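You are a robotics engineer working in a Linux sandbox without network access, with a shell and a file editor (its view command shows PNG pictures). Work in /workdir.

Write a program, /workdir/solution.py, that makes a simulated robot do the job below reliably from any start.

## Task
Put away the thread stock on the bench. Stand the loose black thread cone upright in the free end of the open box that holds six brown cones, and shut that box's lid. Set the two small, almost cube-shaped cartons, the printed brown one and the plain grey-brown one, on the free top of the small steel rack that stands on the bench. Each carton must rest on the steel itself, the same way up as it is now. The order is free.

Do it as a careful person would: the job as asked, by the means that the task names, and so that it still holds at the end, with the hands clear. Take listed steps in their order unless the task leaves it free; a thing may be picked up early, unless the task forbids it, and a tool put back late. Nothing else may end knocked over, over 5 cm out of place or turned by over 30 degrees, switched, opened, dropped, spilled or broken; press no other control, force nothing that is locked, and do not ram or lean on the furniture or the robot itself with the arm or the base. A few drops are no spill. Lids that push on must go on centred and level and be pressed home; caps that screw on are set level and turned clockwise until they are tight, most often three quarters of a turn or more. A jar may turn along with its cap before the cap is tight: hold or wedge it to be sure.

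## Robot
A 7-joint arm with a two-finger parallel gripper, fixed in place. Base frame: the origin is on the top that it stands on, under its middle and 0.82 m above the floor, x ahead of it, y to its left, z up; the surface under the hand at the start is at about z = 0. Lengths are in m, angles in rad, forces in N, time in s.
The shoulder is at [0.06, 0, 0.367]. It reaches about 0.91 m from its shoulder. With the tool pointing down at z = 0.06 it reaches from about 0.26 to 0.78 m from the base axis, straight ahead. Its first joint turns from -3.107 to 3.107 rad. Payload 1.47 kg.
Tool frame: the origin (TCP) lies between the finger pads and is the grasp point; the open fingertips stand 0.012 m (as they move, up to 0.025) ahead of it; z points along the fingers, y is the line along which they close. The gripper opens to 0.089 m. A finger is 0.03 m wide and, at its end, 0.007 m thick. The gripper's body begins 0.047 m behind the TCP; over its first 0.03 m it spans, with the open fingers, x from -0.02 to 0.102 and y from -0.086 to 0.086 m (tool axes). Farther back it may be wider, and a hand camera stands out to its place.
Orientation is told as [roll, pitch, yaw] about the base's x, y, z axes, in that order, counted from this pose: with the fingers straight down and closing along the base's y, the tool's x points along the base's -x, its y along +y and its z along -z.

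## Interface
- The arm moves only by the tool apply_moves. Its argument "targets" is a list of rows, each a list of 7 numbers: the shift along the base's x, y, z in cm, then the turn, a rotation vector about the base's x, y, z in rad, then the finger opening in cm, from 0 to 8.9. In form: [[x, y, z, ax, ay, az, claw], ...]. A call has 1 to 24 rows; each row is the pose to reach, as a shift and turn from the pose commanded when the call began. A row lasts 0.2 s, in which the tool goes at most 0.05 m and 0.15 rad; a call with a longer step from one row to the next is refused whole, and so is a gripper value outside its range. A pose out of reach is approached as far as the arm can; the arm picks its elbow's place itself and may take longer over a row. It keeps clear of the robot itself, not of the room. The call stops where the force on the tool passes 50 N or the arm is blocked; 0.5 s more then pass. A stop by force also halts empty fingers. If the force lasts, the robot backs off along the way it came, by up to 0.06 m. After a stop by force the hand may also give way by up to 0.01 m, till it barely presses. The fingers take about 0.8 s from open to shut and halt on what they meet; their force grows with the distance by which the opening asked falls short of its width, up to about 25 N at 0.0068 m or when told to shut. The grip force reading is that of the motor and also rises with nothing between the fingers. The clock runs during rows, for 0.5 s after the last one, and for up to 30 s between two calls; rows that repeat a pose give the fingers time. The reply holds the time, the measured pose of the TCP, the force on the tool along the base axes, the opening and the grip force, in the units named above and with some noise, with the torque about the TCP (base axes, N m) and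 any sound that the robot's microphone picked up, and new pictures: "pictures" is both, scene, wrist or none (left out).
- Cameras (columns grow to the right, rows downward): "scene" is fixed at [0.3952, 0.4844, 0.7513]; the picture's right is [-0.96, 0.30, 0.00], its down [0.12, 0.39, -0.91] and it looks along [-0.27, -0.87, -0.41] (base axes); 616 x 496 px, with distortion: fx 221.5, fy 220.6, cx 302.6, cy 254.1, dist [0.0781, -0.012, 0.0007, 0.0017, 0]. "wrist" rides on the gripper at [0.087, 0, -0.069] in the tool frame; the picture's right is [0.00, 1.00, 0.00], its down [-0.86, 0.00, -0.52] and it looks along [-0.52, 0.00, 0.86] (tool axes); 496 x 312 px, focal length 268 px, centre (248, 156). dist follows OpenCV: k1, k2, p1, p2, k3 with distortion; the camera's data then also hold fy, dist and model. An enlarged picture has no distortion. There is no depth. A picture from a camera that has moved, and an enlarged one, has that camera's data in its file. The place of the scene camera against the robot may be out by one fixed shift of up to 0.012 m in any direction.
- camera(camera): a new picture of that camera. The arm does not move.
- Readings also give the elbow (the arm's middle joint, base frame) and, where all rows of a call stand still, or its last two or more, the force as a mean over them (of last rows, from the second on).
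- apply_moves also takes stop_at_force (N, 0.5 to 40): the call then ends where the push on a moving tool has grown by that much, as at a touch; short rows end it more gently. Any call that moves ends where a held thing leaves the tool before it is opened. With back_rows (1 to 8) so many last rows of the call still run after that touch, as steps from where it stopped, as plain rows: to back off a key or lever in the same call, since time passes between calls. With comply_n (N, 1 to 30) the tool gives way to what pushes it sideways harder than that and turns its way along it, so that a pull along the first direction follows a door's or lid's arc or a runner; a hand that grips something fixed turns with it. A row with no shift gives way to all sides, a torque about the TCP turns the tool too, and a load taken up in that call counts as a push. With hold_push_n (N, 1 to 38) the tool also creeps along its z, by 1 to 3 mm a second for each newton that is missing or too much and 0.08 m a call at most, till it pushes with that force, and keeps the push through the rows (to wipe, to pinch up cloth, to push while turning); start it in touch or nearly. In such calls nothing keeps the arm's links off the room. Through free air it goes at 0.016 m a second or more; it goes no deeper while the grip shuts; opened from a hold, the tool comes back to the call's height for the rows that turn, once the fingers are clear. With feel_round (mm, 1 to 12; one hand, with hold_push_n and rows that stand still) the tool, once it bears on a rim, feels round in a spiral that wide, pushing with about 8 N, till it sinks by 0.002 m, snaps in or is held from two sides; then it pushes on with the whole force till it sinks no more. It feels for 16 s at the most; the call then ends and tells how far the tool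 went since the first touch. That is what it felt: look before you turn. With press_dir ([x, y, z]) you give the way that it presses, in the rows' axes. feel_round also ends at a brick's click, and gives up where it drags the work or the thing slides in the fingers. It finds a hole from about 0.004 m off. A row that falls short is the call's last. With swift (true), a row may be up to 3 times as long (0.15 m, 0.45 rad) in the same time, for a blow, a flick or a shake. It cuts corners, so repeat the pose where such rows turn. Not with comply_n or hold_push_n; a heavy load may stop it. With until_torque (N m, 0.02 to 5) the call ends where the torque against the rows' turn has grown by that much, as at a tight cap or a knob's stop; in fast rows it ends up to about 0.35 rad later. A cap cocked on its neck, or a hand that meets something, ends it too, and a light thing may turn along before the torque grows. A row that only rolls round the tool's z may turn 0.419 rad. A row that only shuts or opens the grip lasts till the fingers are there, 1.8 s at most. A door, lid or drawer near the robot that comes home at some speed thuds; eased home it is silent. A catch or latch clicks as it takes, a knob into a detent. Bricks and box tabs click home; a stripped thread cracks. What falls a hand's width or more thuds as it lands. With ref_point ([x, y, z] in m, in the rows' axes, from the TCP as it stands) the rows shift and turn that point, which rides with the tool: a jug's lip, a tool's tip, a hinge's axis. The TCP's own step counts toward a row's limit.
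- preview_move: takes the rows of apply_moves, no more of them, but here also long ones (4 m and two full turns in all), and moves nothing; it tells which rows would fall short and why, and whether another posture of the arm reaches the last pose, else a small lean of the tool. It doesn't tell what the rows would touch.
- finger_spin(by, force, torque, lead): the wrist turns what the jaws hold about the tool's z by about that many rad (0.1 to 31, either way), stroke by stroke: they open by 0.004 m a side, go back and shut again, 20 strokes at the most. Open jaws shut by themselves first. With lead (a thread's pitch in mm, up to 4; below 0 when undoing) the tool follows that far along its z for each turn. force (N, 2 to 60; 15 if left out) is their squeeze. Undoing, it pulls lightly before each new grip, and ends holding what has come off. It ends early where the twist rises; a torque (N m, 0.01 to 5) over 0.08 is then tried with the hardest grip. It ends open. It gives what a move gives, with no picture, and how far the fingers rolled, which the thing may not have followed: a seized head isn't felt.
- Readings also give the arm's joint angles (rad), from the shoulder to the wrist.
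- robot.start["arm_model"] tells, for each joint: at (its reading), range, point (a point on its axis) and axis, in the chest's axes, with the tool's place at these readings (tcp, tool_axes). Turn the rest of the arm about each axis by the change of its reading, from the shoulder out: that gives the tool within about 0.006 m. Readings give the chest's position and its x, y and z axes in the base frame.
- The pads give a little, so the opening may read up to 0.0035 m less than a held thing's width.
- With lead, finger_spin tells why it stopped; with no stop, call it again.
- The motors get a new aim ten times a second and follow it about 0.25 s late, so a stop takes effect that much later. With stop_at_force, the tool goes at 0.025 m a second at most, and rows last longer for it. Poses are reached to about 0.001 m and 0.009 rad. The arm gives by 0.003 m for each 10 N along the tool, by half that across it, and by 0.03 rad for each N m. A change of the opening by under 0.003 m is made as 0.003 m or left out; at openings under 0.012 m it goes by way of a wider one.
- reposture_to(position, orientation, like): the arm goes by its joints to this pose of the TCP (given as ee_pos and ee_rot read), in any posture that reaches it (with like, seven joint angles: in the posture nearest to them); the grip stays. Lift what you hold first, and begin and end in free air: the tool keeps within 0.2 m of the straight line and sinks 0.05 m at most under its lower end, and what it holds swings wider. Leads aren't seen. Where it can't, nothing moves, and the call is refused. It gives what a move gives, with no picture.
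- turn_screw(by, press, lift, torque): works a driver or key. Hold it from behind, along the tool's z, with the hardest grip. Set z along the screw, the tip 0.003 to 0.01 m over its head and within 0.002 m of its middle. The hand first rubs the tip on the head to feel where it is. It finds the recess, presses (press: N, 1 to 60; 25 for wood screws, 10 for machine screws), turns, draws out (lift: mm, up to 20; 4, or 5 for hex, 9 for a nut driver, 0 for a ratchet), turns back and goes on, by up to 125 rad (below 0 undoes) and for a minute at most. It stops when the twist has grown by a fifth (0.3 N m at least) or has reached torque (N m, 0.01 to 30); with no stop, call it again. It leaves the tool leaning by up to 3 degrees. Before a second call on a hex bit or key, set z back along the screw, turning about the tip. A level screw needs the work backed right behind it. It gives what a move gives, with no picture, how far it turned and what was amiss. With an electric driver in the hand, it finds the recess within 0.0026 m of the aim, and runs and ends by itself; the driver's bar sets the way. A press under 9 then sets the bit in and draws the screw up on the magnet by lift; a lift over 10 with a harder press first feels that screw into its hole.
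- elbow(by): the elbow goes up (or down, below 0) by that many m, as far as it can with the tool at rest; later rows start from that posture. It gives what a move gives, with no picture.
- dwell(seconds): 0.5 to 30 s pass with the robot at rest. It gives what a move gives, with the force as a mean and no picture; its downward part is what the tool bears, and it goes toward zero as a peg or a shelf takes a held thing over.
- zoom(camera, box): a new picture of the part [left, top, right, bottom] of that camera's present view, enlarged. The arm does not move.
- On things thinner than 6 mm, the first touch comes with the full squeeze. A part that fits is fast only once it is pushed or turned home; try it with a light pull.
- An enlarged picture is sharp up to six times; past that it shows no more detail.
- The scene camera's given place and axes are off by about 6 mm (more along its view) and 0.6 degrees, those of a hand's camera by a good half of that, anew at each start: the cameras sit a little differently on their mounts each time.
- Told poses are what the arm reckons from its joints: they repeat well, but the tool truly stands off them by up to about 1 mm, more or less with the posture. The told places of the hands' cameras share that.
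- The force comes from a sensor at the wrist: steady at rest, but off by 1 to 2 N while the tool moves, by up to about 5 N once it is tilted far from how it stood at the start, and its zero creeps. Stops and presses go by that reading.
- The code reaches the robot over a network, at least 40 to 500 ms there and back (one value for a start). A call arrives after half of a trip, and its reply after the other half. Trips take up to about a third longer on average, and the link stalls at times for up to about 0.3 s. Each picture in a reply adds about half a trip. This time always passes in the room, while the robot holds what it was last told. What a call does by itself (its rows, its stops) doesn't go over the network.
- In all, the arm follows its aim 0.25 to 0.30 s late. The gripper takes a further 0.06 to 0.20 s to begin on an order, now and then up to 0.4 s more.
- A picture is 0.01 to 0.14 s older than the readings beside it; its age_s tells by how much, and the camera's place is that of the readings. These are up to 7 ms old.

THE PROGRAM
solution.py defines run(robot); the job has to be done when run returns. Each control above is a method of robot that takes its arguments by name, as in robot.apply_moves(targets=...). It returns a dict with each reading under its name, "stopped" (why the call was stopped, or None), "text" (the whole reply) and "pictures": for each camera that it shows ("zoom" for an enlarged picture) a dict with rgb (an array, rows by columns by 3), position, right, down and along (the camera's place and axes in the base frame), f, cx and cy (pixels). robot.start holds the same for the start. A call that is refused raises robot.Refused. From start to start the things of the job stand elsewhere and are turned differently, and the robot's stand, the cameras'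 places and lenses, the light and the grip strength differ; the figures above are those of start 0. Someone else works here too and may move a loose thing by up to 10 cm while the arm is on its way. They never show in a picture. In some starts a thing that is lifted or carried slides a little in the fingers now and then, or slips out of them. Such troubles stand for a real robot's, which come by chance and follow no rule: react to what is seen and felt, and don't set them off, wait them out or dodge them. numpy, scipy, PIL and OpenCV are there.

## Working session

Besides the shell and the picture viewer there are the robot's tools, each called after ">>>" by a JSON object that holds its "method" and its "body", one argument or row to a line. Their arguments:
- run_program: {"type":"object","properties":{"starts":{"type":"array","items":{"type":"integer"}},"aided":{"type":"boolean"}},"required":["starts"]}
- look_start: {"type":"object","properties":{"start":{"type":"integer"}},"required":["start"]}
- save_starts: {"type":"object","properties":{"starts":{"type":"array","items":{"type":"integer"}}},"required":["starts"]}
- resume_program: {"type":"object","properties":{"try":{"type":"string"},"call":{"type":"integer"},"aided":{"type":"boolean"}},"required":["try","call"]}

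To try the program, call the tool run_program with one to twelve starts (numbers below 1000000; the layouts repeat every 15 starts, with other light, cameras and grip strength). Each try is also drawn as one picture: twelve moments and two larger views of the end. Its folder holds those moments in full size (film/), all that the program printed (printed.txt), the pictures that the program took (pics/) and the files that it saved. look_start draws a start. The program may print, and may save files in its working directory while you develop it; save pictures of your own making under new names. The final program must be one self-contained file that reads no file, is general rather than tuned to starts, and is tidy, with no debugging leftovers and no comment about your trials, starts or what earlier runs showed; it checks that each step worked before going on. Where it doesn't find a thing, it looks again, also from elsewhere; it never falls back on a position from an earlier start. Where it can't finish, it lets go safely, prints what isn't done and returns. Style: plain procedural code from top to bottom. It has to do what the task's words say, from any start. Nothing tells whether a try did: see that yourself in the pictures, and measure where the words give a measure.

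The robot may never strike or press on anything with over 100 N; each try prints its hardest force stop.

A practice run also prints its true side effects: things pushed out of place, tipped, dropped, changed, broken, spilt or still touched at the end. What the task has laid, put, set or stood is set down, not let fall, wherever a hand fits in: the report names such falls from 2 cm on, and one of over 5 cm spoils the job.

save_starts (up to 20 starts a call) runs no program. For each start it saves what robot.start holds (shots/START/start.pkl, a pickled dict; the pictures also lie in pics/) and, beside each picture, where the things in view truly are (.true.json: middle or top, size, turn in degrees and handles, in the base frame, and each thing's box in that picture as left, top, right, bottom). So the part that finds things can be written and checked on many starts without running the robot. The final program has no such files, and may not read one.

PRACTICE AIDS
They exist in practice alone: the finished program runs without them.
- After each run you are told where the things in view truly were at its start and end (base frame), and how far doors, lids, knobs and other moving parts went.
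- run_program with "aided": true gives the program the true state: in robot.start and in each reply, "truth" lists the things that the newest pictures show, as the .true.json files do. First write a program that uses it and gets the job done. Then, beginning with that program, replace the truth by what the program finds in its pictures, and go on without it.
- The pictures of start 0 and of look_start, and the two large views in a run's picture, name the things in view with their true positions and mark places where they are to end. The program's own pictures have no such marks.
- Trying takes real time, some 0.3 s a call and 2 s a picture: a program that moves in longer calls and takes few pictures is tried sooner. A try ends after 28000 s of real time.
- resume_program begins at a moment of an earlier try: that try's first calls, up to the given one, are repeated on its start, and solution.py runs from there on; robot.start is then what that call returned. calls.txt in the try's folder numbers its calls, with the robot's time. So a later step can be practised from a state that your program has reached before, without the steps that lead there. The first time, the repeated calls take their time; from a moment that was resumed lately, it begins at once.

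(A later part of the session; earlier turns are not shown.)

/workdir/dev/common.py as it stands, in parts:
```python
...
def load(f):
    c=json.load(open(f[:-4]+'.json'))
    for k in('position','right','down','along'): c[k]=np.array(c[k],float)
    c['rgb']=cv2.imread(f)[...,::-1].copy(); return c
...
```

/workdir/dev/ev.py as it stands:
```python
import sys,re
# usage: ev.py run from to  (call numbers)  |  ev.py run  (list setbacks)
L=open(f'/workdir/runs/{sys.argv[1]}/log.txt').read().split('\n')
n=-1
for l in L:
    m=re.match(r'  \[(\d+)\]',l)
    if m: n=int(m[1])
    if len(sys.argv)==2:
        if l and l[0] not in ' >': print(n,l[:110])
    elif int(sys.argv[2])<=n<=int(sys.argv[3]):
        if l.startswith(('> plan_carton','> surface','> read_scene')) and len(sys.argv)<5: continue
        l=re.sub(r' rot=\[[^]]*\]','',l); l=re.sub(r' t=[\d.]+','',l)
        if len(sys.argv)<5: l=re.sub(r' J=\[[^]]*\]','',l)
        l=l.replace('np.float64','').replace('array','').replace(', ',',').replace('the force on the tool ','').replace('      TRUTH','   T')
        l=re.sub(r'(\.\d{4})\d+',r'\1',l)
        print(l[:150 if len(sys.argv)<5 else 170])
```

```bash
cd /workdir/dev && python3 ev.py 009_start19 280 320 | cut -c1-170; echo ......; python3 ev.py 009_start19 420 431 j
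```

```text
  [280] pos=[0.2961,0.1496,0.55] F=[0.0,-0.5,0.2] w=0.0 g=17.7  
  [281] pos=[0.3303,0.0746,0.5499] F=[-0.1,-0.3,0.1] w=0.0 g=16.8  
  [282] pos=[0.3302,0.0745,0.55] F=[0.1,-0.3,0.3] w=0.0 g=17.2  
  [283] pos=[0.3396,-0.0075,0.5498] F=[-0.1,-0.8,-0.1] w=0.0 g=17.2  
  [284] pos=[0.3393,-0.0075,0.5498] F=[0.3,-0.4,0.1] w=0.0 g=17.1  
  [285] pos=[0.3393,-0.0075,0.5498] F=[0.0,-0.5,0.2] w=0.0 g=17.6  
  [286] pos=[0.3254,-0.0895,0.55] F=[-0.1,-0.4,0.0] w=0.0 g=17.0  
  [287] pos=[0.3255,-0.0891,0.5501] F=[0.0,-0.1,-0.1] w=0.0 g=16.9  
  [288] pos=[0.2874,-0.1625,0.5496] F=[0.1,-0.4,0.3] w=0.0 g=16.8  
  [289] pos=[0.2874,-0.1624,0.55] F=[0.0,-0.5,0.1] w=0.0 g=17.1  
  [290] pos=[0.2873,-0.1624,0.5497] F=[0.0,-0.3,0.1] w=0.0 g=17.1  
  [291] pos=[0.2308,-0.2227,0.5496] F=[-0.3,-0.7,0.0] w=0.0 g=17.3  
  [292] pos=[0.2306,-0.2226,0.5494] F=[-0.1,-0.2,0.0] w=0.0 g=17.1  
  [293] pos=[0.2305,-0.2226,0.5495] F=[-0.2,-0.6,-0.1] w=0.0 g=16.9  
  [294] pos=[0.158,-0.2624,0.5496] F=[-0.1,-0.4,0.1] w=0.0 g=16.4  
  [295] pos=[0.1581,-0.2621,0.5499] F=[0.1,-0.4,0.1] w=0.0 g=17.1  
  [296] pos=[0.0781,-0.2795,0.5504] F=[-0.1,-0.5,0.3] w=0.0 g=16.9  
  [297] pos=[0.0782,-0.2795,0.5506] F=[0.2,-0.3,0.3] w=0.0 g=17.2  
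  [298] pos=[0.0782,-0.2794,0.5506] F=[0.0,-0.5,0.1] w=0.0 g=16.9  
  [299] pos=[-0.0047,-0.2727,0.5496] F=[0.0,-0.5,0.4] w=0.0 g=17.0  
  [300] pos=[-0.0047,-0.2728,0.5496] F=[0.1,-0.6,0.3] w=0.0 g=16.8  
  [301] pos=[-0.0046,-0.2727,0.5496] F=[0.0,-0.4,0.4] w=0.0 g=17.3  
  [302] pos=[-0.0812,-0.2414,0.5501] F=[0.2,-0.5,0.3] w=0.0 g=17.2  
  [303] pos=[-0.0813,-0.2414,0.5499] F=[-0.1,-0.5,0.2] w=0.0 g=17.2  
  [304] pos=[-0.0811,-0.2414,0.5499] F=[-0.1,-0.6,0.4] w=0.0 g=17.6  
  [305] pos=[-0.0812,-0.2414,0.5498] F=[-0.3,-0.4,0.1] w=0.0884 g=0.1  
  [306] pos=[0.4389,0.1073,0.4402] F=[-0.1,-0.5,0.2] w=0.0884 g=0.1  
  [307] pos=[0.2773,0.3715,0.4051] F=[0.1,-0.5,-0.1] w=0.0884 g=0.1  
  [308] pos=[0.2773,0.3718,0.405] F=[0.0,-0.3,0.2] w=0.0884 g=0.0  
  [309] pos=[0.2776,0.3712,0.4052] F=[0.0,-0.8,0.4] w=0.0884 g=0.2  
  [310] pos=[0.2774,0.3712,0.303] F=[0.3,-0.5,0.2] w=0.0884 g=0.0  
  [311] pos=[0.278,0.3717,0.2271] F=[-0.7,-1.3,3.1] w=0.0888 g=0.8  
  [312] pos=[0.2779,0.3717,0.227] F=[-1.3,-1.6,3.8] w=0.0888 g=1.3  
> confirm_outline (0.8s) ({'score': 0.7320,'top': ([0.2778,0.3705,0.096 ]),'angle': (-1.5835)},([-0.    ,-0.0005, 0.    ]))
  [313] pos=[0.2778,0.3719,0.2267] F=[-1.4,-1.1,1.0] w=0.0881 g=0.2  stopped in row 3: changed by as much as was asked; the commanded pose now lies on
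printed brown carton: stopped in row 3: changed by as much as was asked; the commanded pose now lies on the row's line,as far along as the tool got
  [314] pos=[0.278,0.3712,0.348] F=[0.1,-0.7,0.1] w=0.0884 g=0.1  
  [315] pos=[0.2779,0.3713,0.3472] F=[-0.1,-0.3,0.1] w=0.0 g=20.2  
  [316] pos=[0.4537,0.15,0.5155] F=[0.2,-0.4,0.4] w=0.0 g=20.6  
  [317] pos=[0.4702,0.0943,0.5497] F=[0.1,-0.4,0.4] w=0.0 g=20.4  
  [318] pos=[0.4701,0.0944,0.5498] F=[-0.1,-0.3,0.5] w=0.0 g=20.6  
  [319] pos=[0.4248,0.207,0.5504] F=[0.3,-0.4,0.1] w=0.0 g=20.2  
  [320] pos=[0.4253,0.2066,0.5503] F=[0.4,-0.4,0.2] w=0.0 g=20.1  
......
  [420] pos=[-0.0045,-0.2722,0.5502] F=[-0.2,-0.4,-0.1] w=0.0 g=20.1 J=[-1.817,-0.548,-0.216,1.927,0.295,1.822,-1.698]  
  [421] pos=[-0.0047,-0.2723,0.5503] F=[-0.3,-0.6,-0.3] w=0.0 g=20.3 J=[-1.981,-0.532,-0.117,1.922,0.344,1.848,-1.765]  
  [422] pos=[-0.0046,-0.2722,0.5503] F=[-0.4,-0.6,-0.2] w=0.0 g=19.9 J=[-1.979,-0.532,-0.117,1.922,0.344,1.848,-1.763]  
  [423] pos=[-0.0813,-0.2418,0.5502] F=[-0.4,-0.4,0.1] w=0.0 g=20.4 J=[-2.126,-0.55,-0.204,1.929,0.295,1.82,-1.703]  
  [424] pos=[-0.0813,-0.242,0.5502] F=[0.0,-0.4,-0.2] w=0.0 g=20.4 J=[-2.278,-0.534,-0.11,1.922,0.34,1.845,-1.765]  
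  [425] pos=[-0.0815,-0.2419,0.5501] F=[0.0,-0.7,0.0] w=0.0 g=19.7 J=[-2.278,-0.534,-0.112,1.922,0.339,1.845,-1.765]  
> read_scene (16.7s) (([ 0.0004, 0.0005,-0.008 ,-0.0073,-0.0044, 0.0026]),{'box': {'score': 0.8015,'top': ([0.2699,0.6784,0.097 ]),'angle': (-1.5733),'free_way': ([-0.002
> plan_carton (0.6s) ('printed brown carton',(-0.0536),'[0.278 0.372 0.075] head=-92 lean=-0.00 roll=-2.64')
> plan_carton (0.6s) ('printed brown carton',(-0.0536),'[0.278 0.372 0.075] head=-92 lean=-0.00 roll=-2.64')
  [426] pos=[-0.0815,-0.2419,0.5501] F=[-0.1,-0.4,-0.4] w=0.0877 g=0.1 J=[-2.278,-0.534,-0.112,1.922,0.339,1.845,-1.765]  
  [427] pos=[0.439,0.1078,0.44] F=[-0.2,-0.3,-0.2] w=0.0877 g=0.1 J=[-1.714,-1.29,0.859,1.885,1.073,2.187,0.649]  
  [428] pos=[0.2784,0.3719,0.4052] F=[-0.5,-0.3,0.0] w=0.0877 g=0.0 J=[-1.21,-1.639,0.716,1.841,1.361,2.41,1.623]  
  [429] pos=[0.2779,0.3725,0.4048] F=[-0.6,-0.7,0.1] w=0.0877 g=0.0 J=[-1.098,-1.531,0.822,1.852,1.271,2.274,1.663]  
  [430] pos=[0.2784,0.3714,0.304] F=[-0.4,-0.5,-0.1] w=0.0877 g=0.1 J=[-1.066,-1.845,0.888,2.08,1.489,2.295,1.658]  
  [431] pos=[0.2784,0.3716,0.2439] F=[-0.3,-0.5,0.0] w=0.0877 g=0.2 J=[-1.025,-2.018,0.969,2.182,1.649,2.3,1.703]  
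printed brown carton: the arm fell short
> plan_carton (0.5s) ('printed brown carton',(-0.0536),'[0.278 0.372 0.075] head=-92 lean=-0.00 roll=-2.64')
```

```bash
cd /workdir/dev && python3 ev.py 009_start20; python3 ev.py 009_start20 335 358 j
```

```text
101 printed brown carton: the printed brown carton is not between the fingers
158 printed brown carton: the printed brown carton is not between the fingers
220 printed brown carton: the printed brown carton is not between the fingers
359 plain grey carton: stopped in row 4: the force on the tool changed by as much as was asked; the commanded pose
399 plain grey carton: the plain grey carton is not between the fingers
522 printed brown carton: the printed brown carton was not found
640 printed brown carton: the printed brown carton was not found
758 printed brown carton: the printed brown carton was not found
875 plain grey carton: the plain grey carton was not found
993 plain grey carton: the plain grey carton was not found
1111 plain grey carton: the plain grey carton was not found
1229 plain grey carton: the plain grey carton was not found
1230 Not done: printed brown carton, plain grey carton
  [335] pos=[0.0771,-0.2789,0.5503] F=[-0.1,0.1,-0.4] w=0.0 g=23.0 J=[-1.499,-0.55,-0.23,1.927,0.288,1.822,-1.693]  
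  [336] pos=[0.0774,-0.2788,0.5503] F=[0.0,0.2,0.0] w=0.0 g=22.0 J=[-1.705,-0.531,-0.103,1.92,0.349,1.854,-1.775]  
  [337] pos=[0.0774,-0.2787,0.5503] F=[0.0,0.2,-0.1] w=0.0 g=21.9 J=[-1.703,-0.531,-0.105,1.92,0.347,1.854,-1.775]  
  [338] pos=[-0.0055,-0.2728,0.5502] F=[-0.4,0.0,-0.6] w=0.0 g=22.9 J=[-1.833,-0.546,-0.204,1.925,0.297,1.822,-1.703]  
  [339] pos=[-0.0056,-0.2725,0.55] F=[-0.3,0.0,-0.4] w=0.0 g=22.7 J=[-1.995,-0.532,-0.106,1.922,0.342,1.847,-1.77]  
  [340] pos=[-0.0055,-0.2724,0.55] F=[-0.3,0.1,-0.5] w=0.0 g=22.1 J=[-1.993,-0.532,-0.106,1.922,0.342,1.848,-1.77]  
  [341] pos=[-0.0813,-0.2417,0.5497] F=[0.0,0.2,-0.3] w=0.0 g=22.9 J=[-2.108,-0.552,-0.218,1.932,0.293,1.819,-1.691]  
  [342] pos=[-0.0811,-0.242,0.5497] F=[-0.4,0.2,-0.4] w=0.0 g=21.9 J=[-2.267,-0.536,-0.12,1.925,0.34,1.843,-1.756]  
  [343] pos=[-0.0811,-0.242,0.5496] F=[-0.2,0.3,-0.4] w=0.0 g=22.9 J=[-2.265,-0.536,-0.12,1.925,0.34,1.843,-1.756]  
> read_scene (20.4s) (([-0.0005,-0.0006,-0.0092,-0.0017,-0.0061,-0.0004]),{'box': {'score': 0.7707,'top': ([ 0.4798,-0.2699, 0.097 ]),'angle': (0.0052),'free_way': ([-1. 
> plan_carton (0.4s) ('plain grey carton',(0.0139),'[ 0.0399 -0.2103  0.06  ] head=-89 lean=-0.00 roll=0.11')
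> plan_carton (0.4s) ('plain grey carton',(0.0139),'[ 0.0399 -0.2103  0.06  ] head=-89 lean=-0.00 roll=0.11')
  [344] pos=[-0.0811,-0.242,0.5495] F=[-0.4,0.2,-0.5] w=0.0888 g=0.2 J=[-2.265,-0.536,-0.12,1.925,0.34,1.841,-1.756]  
  [345] pos=[0.0393,-0.2101,0.36] F=[-0.5,-0.1,-0.1] w=0.0888 g=0.1 J=[-2.464,-1.159,0.494,2.648,0.447,1.602,-0.681]  
  [346] pos=[0.0392,-0.2099,0.3601] F=[-0.1,0.1,-0.1] w=0.0888 g=0.1 J=[-2.072,-1.023,0.267,2.67,0.23,1.485,-0.396]  
  [347] pos=[0.039,-0.2101,0.36] F=[-0.2,0.2,-0.1] w=0.0888 g=0.1 J=[-1.751,-0.979,0.052,2.677,0.047,1.449,-0.171]  
  [348] pos=[0.0401,-0.2097,0.2099] F=[-0.4,0.0,-0.3] w=0.0888 g=0.1 J=[-1.723,-0.857,0.084,3.065,0.068,0.932,-0.152]  
  [349] pos=[0.0401,-0.2098,0.2102] F=[-0.3,-0.1,-0.4] w=0.0888 g=0.1 J=[-1.723,-0.859,0.084,3.065,0.068,0.934,-0.152]  
> confirm_outline (0.6s) ({'score': 0.7977,'top': ([ 0.0411,-0.2213, 0.081 ]),'angle': (-1.5573)},([ 0.001,-0.001, 0.   ]))
  [350] pos=[0.0411,-0.2117,0.1396] F=[0.0,0.1,-0.4] w=0.0888 g=0.0 J=[-1.707,-0.513,0.079,3.147,0.08,0.506,-0.15]  
  [351] pos=[0.0411,-0.2118,0.1397] F=[0.0,0.1,-0.4] w=0.0888 g=0.1 J=[-1.707,-0.515,0.079,3.147,0.08,0.508,-0.15]  
> confirm_outline (0.6s) ({'score': 0.7700,'top': ([ 0.0406,-0.2208, 0.081 ]),'angle': (-1.5700)},([-0.0005, 0.0005, 0.    ]))
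  [352] pos=[0.0404,-0.2105,0.0598] F=[-0.1,-0.1,-0.6] w=0.0888 g=0.0 J=[-1.669,0.098,0.026,3.11,0.056,-0.065,-0.131]  
  [353] pos=[0.0404,-0.2108,0.0601] F=[-0.3,0.3,-0.4] w=0.0784 g=15.9 J=[-1.665,0.096,0.024,3.11,0.058,-0.065,-0.133]  
  [354] pos=[0.0404,-0.2106,0.1807] F=[0.0,0.0,-2.6] w=0.0784 g=14.0 J=[-1.768,-0.742,0.145,3.107,0.147,0.778,-0.197]  
   T grey thread box ([0.04,-0.219,0.125],90.0,0,None)
  [355] pos=[0.0408,-0.2108,0.5705] F=[-0.1,-0.2,-2.7] w=0.0784 g=14.7 J=[-1.82,-0.728,0.068,1.923,0.052,1.946,-0.185]  
   T grey thread box ([0.041,-0.22,0.515],90.0,0,None)
  [356] pos=[0.1307,-0.5148,0.5705] F=[0.0,0.1,-2.2] w=0.0784 g=15.1 J=[-1.71,0.386,0.468,0.843,-0.185,1.95,1.799]  
   T grey thread box ([0.121,-0.515,0.515],0.0,0,None)
  [357] pos=[0.1308,-0.5148,0.5704] F=[-0.1,0.3,-2.4] w=0.0784 g=14.5 J=[-1.421,0.358,-0.017,0.85,0.003,1.936,1.703]  
  [358] pos=[0.133,-0.5311,0.4717] F=[-0.2,0.1,-2.2] w=0.0784 g=14.1 J=[-1.401,0.232,-0.038,1.335,0.007,1.576,1.702]  
   T grey thread box ([0.123,-0.531,0.416],0.0,0,None)
```

```bash
cd /workdir && python3 - <<'E'
import json,cv2,numpy as np
for s in (0,3):
    seen={}
    for c in('scene','wrist'):
        for t in json.load(open(f'shots/{s}/pics/000_{c}.true.json'))['things']:
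            if s==0: print({k:v for k,v in t.items() if k not in('box',)}) if t['name'] not in seen else None
            seen[t['name']]=1
E
ls runs/009_start19/film | head -20; ls runs/009_start19/*.png; cat dev/mont.py
```

```text
{'name': 'thread cone', 'centre': [0.55, -0.12, 0.042], 'size': [0.045, 0.045, 0.083], 'yaw': 90.0, 'tilt': 0, 'foot_top_z': [0.0, 0.083]}
{'name': 'rack box 4', 'top': [0.48, -0.27, 0.003], 'size': [0.098, 0.252], 'yaw': 90.0}
{'name': 'lid', 'centre': [0.48, -0.337, 0.154], 'handles': [[0.48, -0.35, 0.198]], 'moves': 'turns', 'axis': [1.0, 0.0, 0.0], 'pivot': [0.48, -0.323, 0.098], 'now': 105.0, 'shut_open': [0.0, 130.0]}
{'name': 'Sitarvik thread box', 'centre': [0.163, -0.221, 0.05], 'size': [0.075, 0.11, 0.1], 'yaw': 41.0, 'tilt': 0, 'foot_top_z': [0.0, 0.1]}
{'name': 'bench rack shelf', 'top': [0.112, -0.49, 0.27], 'size': [0.27, 0.194], 'yaw': 90.0}
{'name': 'grey thread box', 'centre': [0.04, -0.22, 0.043], 'size': [0.11, 0.08, 0.085], 'yaw': 90.0, 'tilt': 0, 'foot_top_z': [0.0, 0.085]}
00_0s.png
01_51s.png
02_154s.png
03_239s.png
04_373s.png
05_586s.png
06_915s.png
07_1137s.png
08_1401s.png
09_1722s.png
10_2350s.png
11_2674s.png
runs/009_start19/film.png
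import sys,glob,cv2,numpy as np,os
def mont(files,out,cols=4,scale=1.0):
    ims=[]
    for f in files:
        a=cv2.imread(f); 
        if scale!=1: a=cv2.resize(a,None,fx=scale,fy=scale,interpolation=cv2.INTER_AREA if scale<1 else cv2.INTER_CUBIC)
        cv2.putText(a,os.path.basename(f)[:-4],(5,18),0,0.55,(0,255,255),1); ims.append(a)
    h=max(i.shape[0] for i in ims); w=max(i.shape[1] for i in ims)
    rows=-(-len(ims)//cols); M=np.zeros((rows*h,cols*w,3),np.uint8)
    for k,a in enumerate(ims): M[k//cols*h:k//cols*h+a.shape[0],k%cols*w:k%cols*w+a.shape[1]]=a
    cv2.imwrite(out,M)
if __name__=='__main__':
    cols=int(sys.argv[1]); sc=float(sys.argv[2]); mont(sys.argv[3:],'v/m.png',cols,sc)
```

```bash
cd /workdir && python3 dev/mont.py 2 1 runs/009_start19/film/04_373s.png runs/009_start19/film/06_915s.png start0/pics/000_scene.png runs/009_start19/pics/000_scene.png; python3 -c "
import cv2;print(cv2.imread('v/m.png').shape)"
```

```text
(992, 1280, 3)
```

View /workdir/v/m.png

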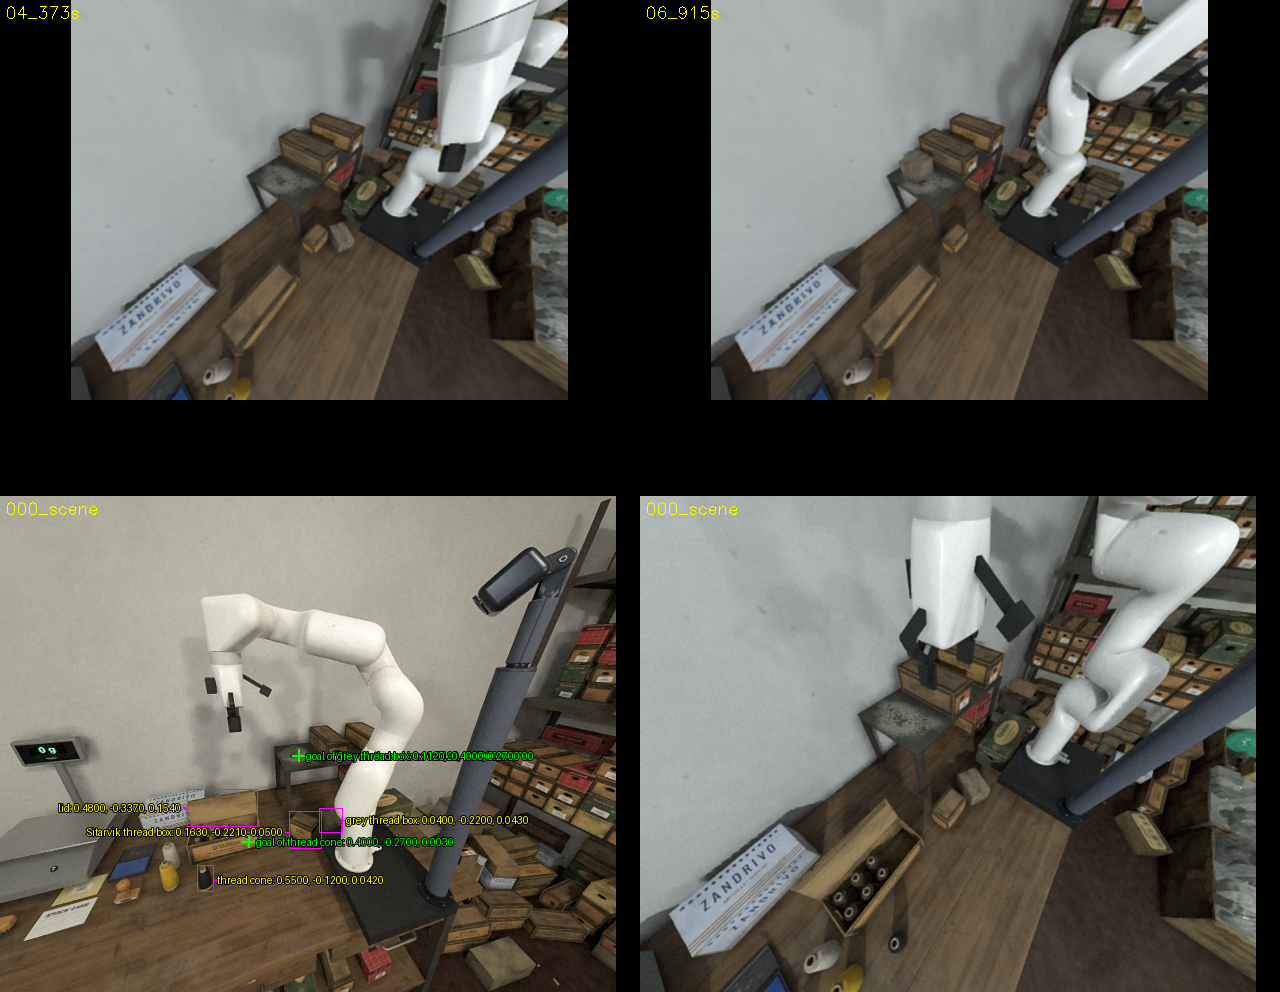

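```bash
cd /workdir/dev && ls ../runs/009_start19; python3 ev.py 009_start19 138 142; python3 ev.py 009_start19 186 193; echo; python3 ev.py 009_start20 99 102;  python3 ev.py 009_start20 156 159; python3 ev.py 009_start20 215 221; python3 ev.py 009_start3 | head
```

```text
calls.txt
film
film.png
log.txt
pics
printed.txt
solution.py
  [138] pos=[0.186,0.2851,0.1399] F=[0.0,0.0,0.0] w=0.0888 g=0.0  
> confirm_outline (0.6s) ({'score': 0.8070,'top': ([0.2032,0.2763,0.081 ]),'angle': (-0.4443)},([-0.0007,-0.0002, 0.    ]))
  [139] pos=[0.1857,0.2853,0.0599] F=[-0.2,-0.3,0.0] w=0.0888 g=0.1  
  [140] pos=[0.1856,0.2853,0.0602] F=[-0.3,-0.8,1.3] w=0.0788 g=13.2  
  [141] pos=[0.1854,0.285,0.1753] F=[0.1,-0.1,-0.1] w=0.0744 g=0.0  stopped in row 10: the held thing left the tool; the commanded pose is now the mea
   T grey thread box ([0.192,0.284,0.043],150.0,0,None)
plain grey carton: the plain grey carton is not between the fingers
  [142] pos=[0.1855,0.2854,0.2959] F=[-0.4,0.2,0.1] w=0.0744 g=0.1  
  [186] pos=[0.1772,0.2928,0.1385] F=[0.0,-0.2,0.1] w=0.0888 g=0.1  
> confirm_outline (0.6s) ({'score': 0.7925,'top': ([0.1905,0.2849,0.081 ]),'angle': (-0.5054)},([-0.0004, 0.0002, 0.    ]))
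  [187] pos=[0.1905,0.2851,0.0602] F=[0.2,0.2,0.6] w=0.0888 g=0.1  
  [188] pos=[0.1904,0.2851,0.0605] F=[-0.1,-0.4,1.0] w=0.0788 g=13.2  
  [189] pos=[0.1901,0.2842,0.1805] F=[-0.2,-0.2,-2.3] w=0.0788 g=12.9  
   T grey thread box ([0.191,0.283,0.163],151.0,0,None)
  [190] pos=[0.1907,0.2849,0.51] F=[0.0,-0.4,-2.0] w=0.0788 g=13.2  
   T grey thread box ([0.192,0.284,0.492],151.0,0,None)
  [191] pos=[0.5103,0.3057,0.5105] F=[-0.2,-0.3,-2.3] w=0.0784 g=13.0  
   T grey thread box ([0.51,0.304,0.483],90.0,0,None)
  [192] pos=[0.529,0.3215,0.3904] F=[-0.1,-0.3,0.0] w=0.0751 g=0.0  stopped in row 7: the held thing left the tool; the commanded pose is now the meas
   T grey thread box ([0.53,0.314,0.313],88.0,0,None)
plain grey carton: the plain grey carton is not between the fingers
  [193] pos=[0.5091,0.3076,0.5102] F=[0.1,-0.3,0.2] w=0.0751 g=0.1  

  [99] pos=[0.2284,-0.2183,0.0745] F=[0.2,0.1,0.1] w=0.0876 g=0.1  
  [100] pos=[0.2284,-0.2179,0.0747] F=[-0.1,-0.8,1.8] w=0.0736 g=16.3  
  [101] pos=[0.2277,-0.2177,0.1816] F=[0.1,0.3,-0.4] w=0.0668 g=0.0  stopped in row 9: the held thing left the tool; the commanded pose is now the mea
   T Sitarvik thread box ([0.231,-0.243,0.05],141.0,0,None)
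printed brown carton: the printed brown carton is not between the fingers
  [102] pos=[0.2277,-0.2176,0.3018] F=[0.3,-0.2,-0.2] w=0.0699 g=0.1  
  [156] pos=[0.2299,-0.2459,0.0753] F=[0.3,-0.4,0.1] w=0.0884 g=0.0  
  [157] pos=[0.2295,-0.2454,0.0754] F=[-0.7,0.3,1.0] w=0.074 g=14.6  
  [158] pos=[0.2292,-0.2451,0.1647] F=[0.1,0.0,-0.2] w=0.0696 g=0.0  stopped in row 8: the held thing left the tool; the commanded pose is now the mea
   T Sitarvik thread box ([0.232,-0.246,0.05],140.0,0,None)
printed brown carton: the printed brown carton is not between the fingers
  [159] pos=[0.2286,-0.2448,0.2849] F=[0.2,0.2,-0.5] w=0.0696 g=0.0  
  [215] pos=[0.2305,-0.2483,0.0762] F=[-0.4,0.3,0.5] w=0.0736 g=15.8  
  [216] pos=[0.2308,-0.2483,0.1959] F=[0.1,0.0,-2.4] w=0.0736 g=15.6  
   T Sitarvik thread box ([0.231,-0.246,0.17],141.0,0,None)
  [217] pos=[0.2307,-0.2483,0.586] F=[-0.2,0.0,-2.5] w=0.0736 g=15.3  
   T Sitarvik thread box ([0.231,-0.247,0.552],140.0,1,None)
  [218] pos=[0.12,-0.5033,0.5859] F=[-0.1,0.1,-2.5] w=0.0736 g=15.6  
   T Sitarvik thread box ([0.121,-0.503,0.549],90.0,1,None)
  [219] pos=[0.12,-0.5034,0.5861] F=[-0.1,0.7,-2.3] w=0.0736 g=15.5  
  [220] pos=[0.123,-0.5311,0.4085] F=[-0.2,-0.2,-0.1] w=0.0696 g=0.1 thud stopped in row 10: the held thing left the tool; the commanded pose is now t
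   T Sitarvik thread box ([0.123,-0.529,0.32],93.0,0,None)
printed brown carton: the printed brown carton is not between the fingers
  [221] pos=[0.1228,-0.5311,0.5287] F=[-0.1,-0.1,-0.5] w=0.0696 g=0.1  
64 black cone: the black cone is not between the fingers
126 black cone: the black cone is not between the fingers
184 black cone: the black cone does not stand where it should
243 black cone: stopped in row 2: the force on the tool changed by as much as was asked; the commanded pose now li
292 black cone: stopped in row 22: the force on the tool changed by as much as was asked; the commanded pose now l
343 black cone: stopped in row 3: the force on the tool changed by as much as was asked; the commanded pose now li
392 printed brown carton: stopped in row 3: the force on the tool changed by as much as was asked; the commanded p
442 printed brown carton: stopped in row 3: the force on the tool changed by as much as was asked; the commanded p
491 printed brown carton: stopped in row 22: the force on the tool changed by as much as was asked; the commanded 
541 printed brown carton: stopped in row 3: the force on the tool changed by as much as was asked; the commanded p
```

```bash
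cd /workdir/dev && python3 ev.py 009_start3 56 65; python3 ev.py 009_start3 120 127;  python3 ev.py 009_start3 179 185; python3 ev.py 009_start3 236 243; cd ..; ls runs/009_start3/pics | grep png | sed -n '70,100p' | tr '\n' ' '; sed -n '186,200p' runs/009_start3/calls.txt | cut -c1-120
```

```text
  [56] pos=[0.104,0.7114,0.2351] F=[-0.6,0.9,-0.3] w=0.0637 g=0.1  
  [57] pos=[0.1052,0.724,0.2148] F=[-0.5,0.9,-0.4] w=0.0637 g=0.0  
  [58] pos=[0.1056,0.7243,0.2155] F=[-0.3,0.8,-0.4] w=0.0637 g=0.0  
  [59] pos=[0.1051,0.7242,0.2152] F=[-0.4,0.8,-0.5] w=0.0637 g=0.0  
> confirm_tube (0.0s) (([0.1203,0.7492,0.083 ]),([ 0.    ,-0.0005, 0.    ]))
  [60] pos=[0.1139,0.7365,0.1361] F=[-0.4,0.8,-0.2] w=0.0637 g=0.0  
  [61] pos=[0.1138,0.7365,0.1364] F=[-0.5,0.9,-0.1] w=0.0637 g=0.2  
> confirm_tube (0.0s) (([0.1203,0.7492,0.083 ]),([0.,0.,0.]))
  [62] pos=[0.1197,0.7499,0.0685] F=[-0.4,0.7,-0.3] w=0.0637 g=0.0  
  [63] pos=[0.12,0.7498,0.068] F=[0.2,0.5,1.0] w=0.0371 g=25.1  
  [64] pos=[0.12,0.7493,0.1266] F=[-0.4,1.0,-0.2] w=0.0203 g=0.0  stopped in row 5: the held thing left the tool; the commanded pose is now the measur
   T thread cone ([0.122,0.751,0.042],179.0,0,None)
black cone: the black cone is not between the fingers
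  [65] pos=[0.1192,0.7417,0.2469] F=[-0.3,0.9,-0.4] w=0.0203 g=0.1  
  [120] pos=[0.1062,0.7249,0.2148] F=[-0.5,0.8,-0.1] w=0.0637 g=0.0  
  [121] pos=[0.1061,0.7247,0.2144] F=[-0.5,0.9,-0.1] w=0.0637 g=0.1  
> confirm_tube (0.0s) (([0.1213,0.75  ,0.083 ]),([0.0005,0.    ,0.    ]))
  [122] pos=[0.114,0.7375,0.1371] F=[-0.4,0.8,-0.2] w=0.0637 g=0.0  
  [123] pos=[0.114,0.7373,0.1372] F=[-0.4,0.7,-0.2] w=0.0637 g=0.0  
> confirm_tube (0.0s) (([0.1213,0.75  ,0.083 ]),([0.,0.,0.]))
  [124] pos=[0.1215,0.7498,0.0674] F=[-0.6,1.0,-0.2] w=0.0637 g=0.1  
  [125] pos=[0.1211,0.7504,0.068] F=[-1.1,0.9,0.1] w=0.0371 g=24.8  
  [126] pos=[0.1216,0.75,0.1455] F=[-0.7,0.6,-0.3] w=0.0195 g=0.2  stopped in row 7: the held thing left the tool; the commanded pose is now the measu
black cone: the black cone is not between the fingers
  [127] pos=[0.1202,0.7379,0.2649] F=[-0.7,0.9,0.1] w=0.0195 g=0.2  
  [179] pos=[0.0913,0.5993,0.4197] F=[0.0,1.5,-0.7] w=0.0 g=20.2  
> plan_cone (2.5s) [0.1225 0.7514 0.068 ] head=90 lean=-0.20 roll=0.08
  [180] pos=[0.0913,0.5993,0.4195] F=[0.0,1.4,-0.9] w=0.0637 g=0.1  
  [181] pos=[0.1221,0.7211,0.2145] F=[-0.5,0.7,-0.4] w=0.0637 g=0.0  
  [182] pos=[0.1225,0.7213,0.215] F=[-0.5,0.9,-0.4] w=0.0637 g=0.1  
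> confirm_tube (0.0s) (([0.122 ,0.7524,0.083 ]),([-0.0005, 0.001 , 0.    ]))
  [183] pos=[0.122,0.7386,0.1367] F=[-0.5,0.7,-0.3] w=0.0637 g=0.1  
   T thread cone ([0.137,0.765,0.019],125.0,96,None)
  [184] pos=[0.1221,0.7386,0.1371] F=[-0.5,0.7,-0.3] w=0.0637 g=0.0  
> confirm_tube SETBACK the black cone does not stand where it should
black cone: the black cone does not stand where it should
  [185] pos=[0.122,0.7384,0.2564] F=[-0.5,0.6,-0.5] w=0.0637 g=0.0  
  [236] pos=[0.0914,0.5993,0.4202] F=[-0.3,1.3,-1.1] w=0.0 g=18.2  
  [237] pos=[0.1938,0.5748,0.4263] F=[-0.6,1.4,-1.1] w=0.0 g=17.9  
  [238] pos=[0.2955,0.5325,0.4333] F=[-0.6,1.3,-0.7] w=0.0 g=17.8  
  [239] pos=[0.3855,0.4709,0.4402] F=[-1.0,1.1,-0.1] w=0.0 g=18.2  
  [240] pos=[0.4631,0.3928,0.4466] F=[-1.2,0.9,0.2] w=0.0 g=18.4  
  [241] pos=[0.5228,0.3025,0.4539] F=[-1.6,0.5,0.6] w=0.0 g=18.0  
  [242] pos=[0.5627,0.2043,0.4608] F=[-6.5,2.9,-0.2] w=0.0 g=18.6  
  [243] pos=[0.563,0.2014,0.4616] F=[-1.3,0.2,0.8] w=0.0 g=17.9  stopped in row 2: changed by as much as was asked; the commanded pose now lies on the
black cone: stopped in row 2: changed by as much as was asked; the commanded pose now lies on the row's line,as far along as the tool got
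251_wrist.png 253_wrist.png 256_wrist.png 258_wrist.png 262_wrist.png 264_wrist.png 267_wrist.png 271_wrist.png 275_wrist.png 277_wrist.png 291_wrist.png 293_wrist.png 296_wrist.png 298_wrist.png 301_wrist.png 304_wrist.png 309_wrist.png 311_wrist.png 314_wrist.png 316_wrist.png 319_wrist.png 322_wrist.png 326_wrist.png 328_wrist.png 331_wrist.png 344_wrist.png 346_wrist.png 349_wrist.png 352_wrist.png 355_wrist.png 357_wrist.png 186 382.9 s apply_moves
187 388.2 s apply_moves
188 389.8 s apply_moves
189 391.2 s reposture_to
190 392.5 s reposture_to
191 393.3 s apply_moves
192 395.2 s apply_moves
193 396.4 s reposture_to
194 397.2 s apply_moves
195 399.1 s apply_moves
196 400.3 s reposture_to
197 401.1 s apply_moves
198 403.0 s apply_moves
199 403.8 s apply_moves
200 405.7 s apply_moves
```

```bash
cd /workdir && cat > solution.py <<'E'
def run(robot):
    robot.zoom(camera="scene", box=[200, 170, 400, 330])
E
```

```text
(no output)
```

>>> {"method": "run_program", "body": {
  "starts": [19],
  "aided": true
}}

```text
start 19: the program ran to its end; ended at 0 s after 1 calls; force stops 0; side effects: none; picture: runs/010_start19/film.png
truly, at the start (base frame, m): thread cone middle [0.12, 0.75, 0.042], turned 180.0 degrees; rack box 4 top [0.27, 0.68, 0.003], turned 180.0 degrees; lid middle [0.337, 0.68, 0.154], turned to 105.0 degrees (shut 0.0, open 130.0); Sitarvik thread box middle [0.22, 0.41, 0.05], turned 180.0 degrees; bench rack shelf top [0.49, 0.312, 0.27], turned 180.0 degrees; grey thread box middle [0.204, 0.276, 0.043], turned 155.0 degrees; thread cone middle [0.39, 0.136, 0.318], turned -53.0 degrees; lid middle [0.49, 0.153, 0.366], turned to -0.0 degrees (shut 0.0, open 130.0); Sitarvik box of orange thread middle [0.49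, 0.159, 0.318], turned -90.0 degrees
truly, at the end (base frame, m): thread cone middle [0.12, 0.75, 0.042], turned 180.0 degrees; rack box 4 top [0.27, 0.68, 0.003], turned 180.0 degrees; lid middle [0.337, 0.68, 0.154], turned to 105.0 degrees (shut 0.0, open 130.0); Sitarvik thread box middle [0.22, 0.41, 0.05], turned 180.0 degrees; bench rack shelf top [0.49, 0.312, 0.27], turned 180.0 degrees; grey thread box middle [0.204, 0.276, 0.043], turned 155.0 degrees; thread cone middle [0.39, 0.136, 0.318], turned -53.0 degrees; lid middle [0.49, 0.153, 0.366], turned to -0.0 degrees (shut 0.0, open 130.0); Sitarvik box of orange thread middle [0.49, 0.159, 0.318], turned -90.0 degrees
truly, parts that move: lid turns from 0 (shut) to 130 (open) degrees: 105 at the start, 105 to 105 on the way, 105 at the end; lid turns from 0 (shut) to 130 (open) degrees: -0 at the start, -0 to -0 on the way, -0 at the end
```

```bash
cd /workdir && ls runs/010_start19/pics; cp runs/010_start19/pics/001_zoom.png v/z.png 2>/dev/null || cp $(ls runs/010_start19/pics/001*png|head -1) v/z.png
```

```text
000_scene.json
000_scene.png
000_wrist.json
000_wrist.png
001_zoom.json
001_zoom.png
```

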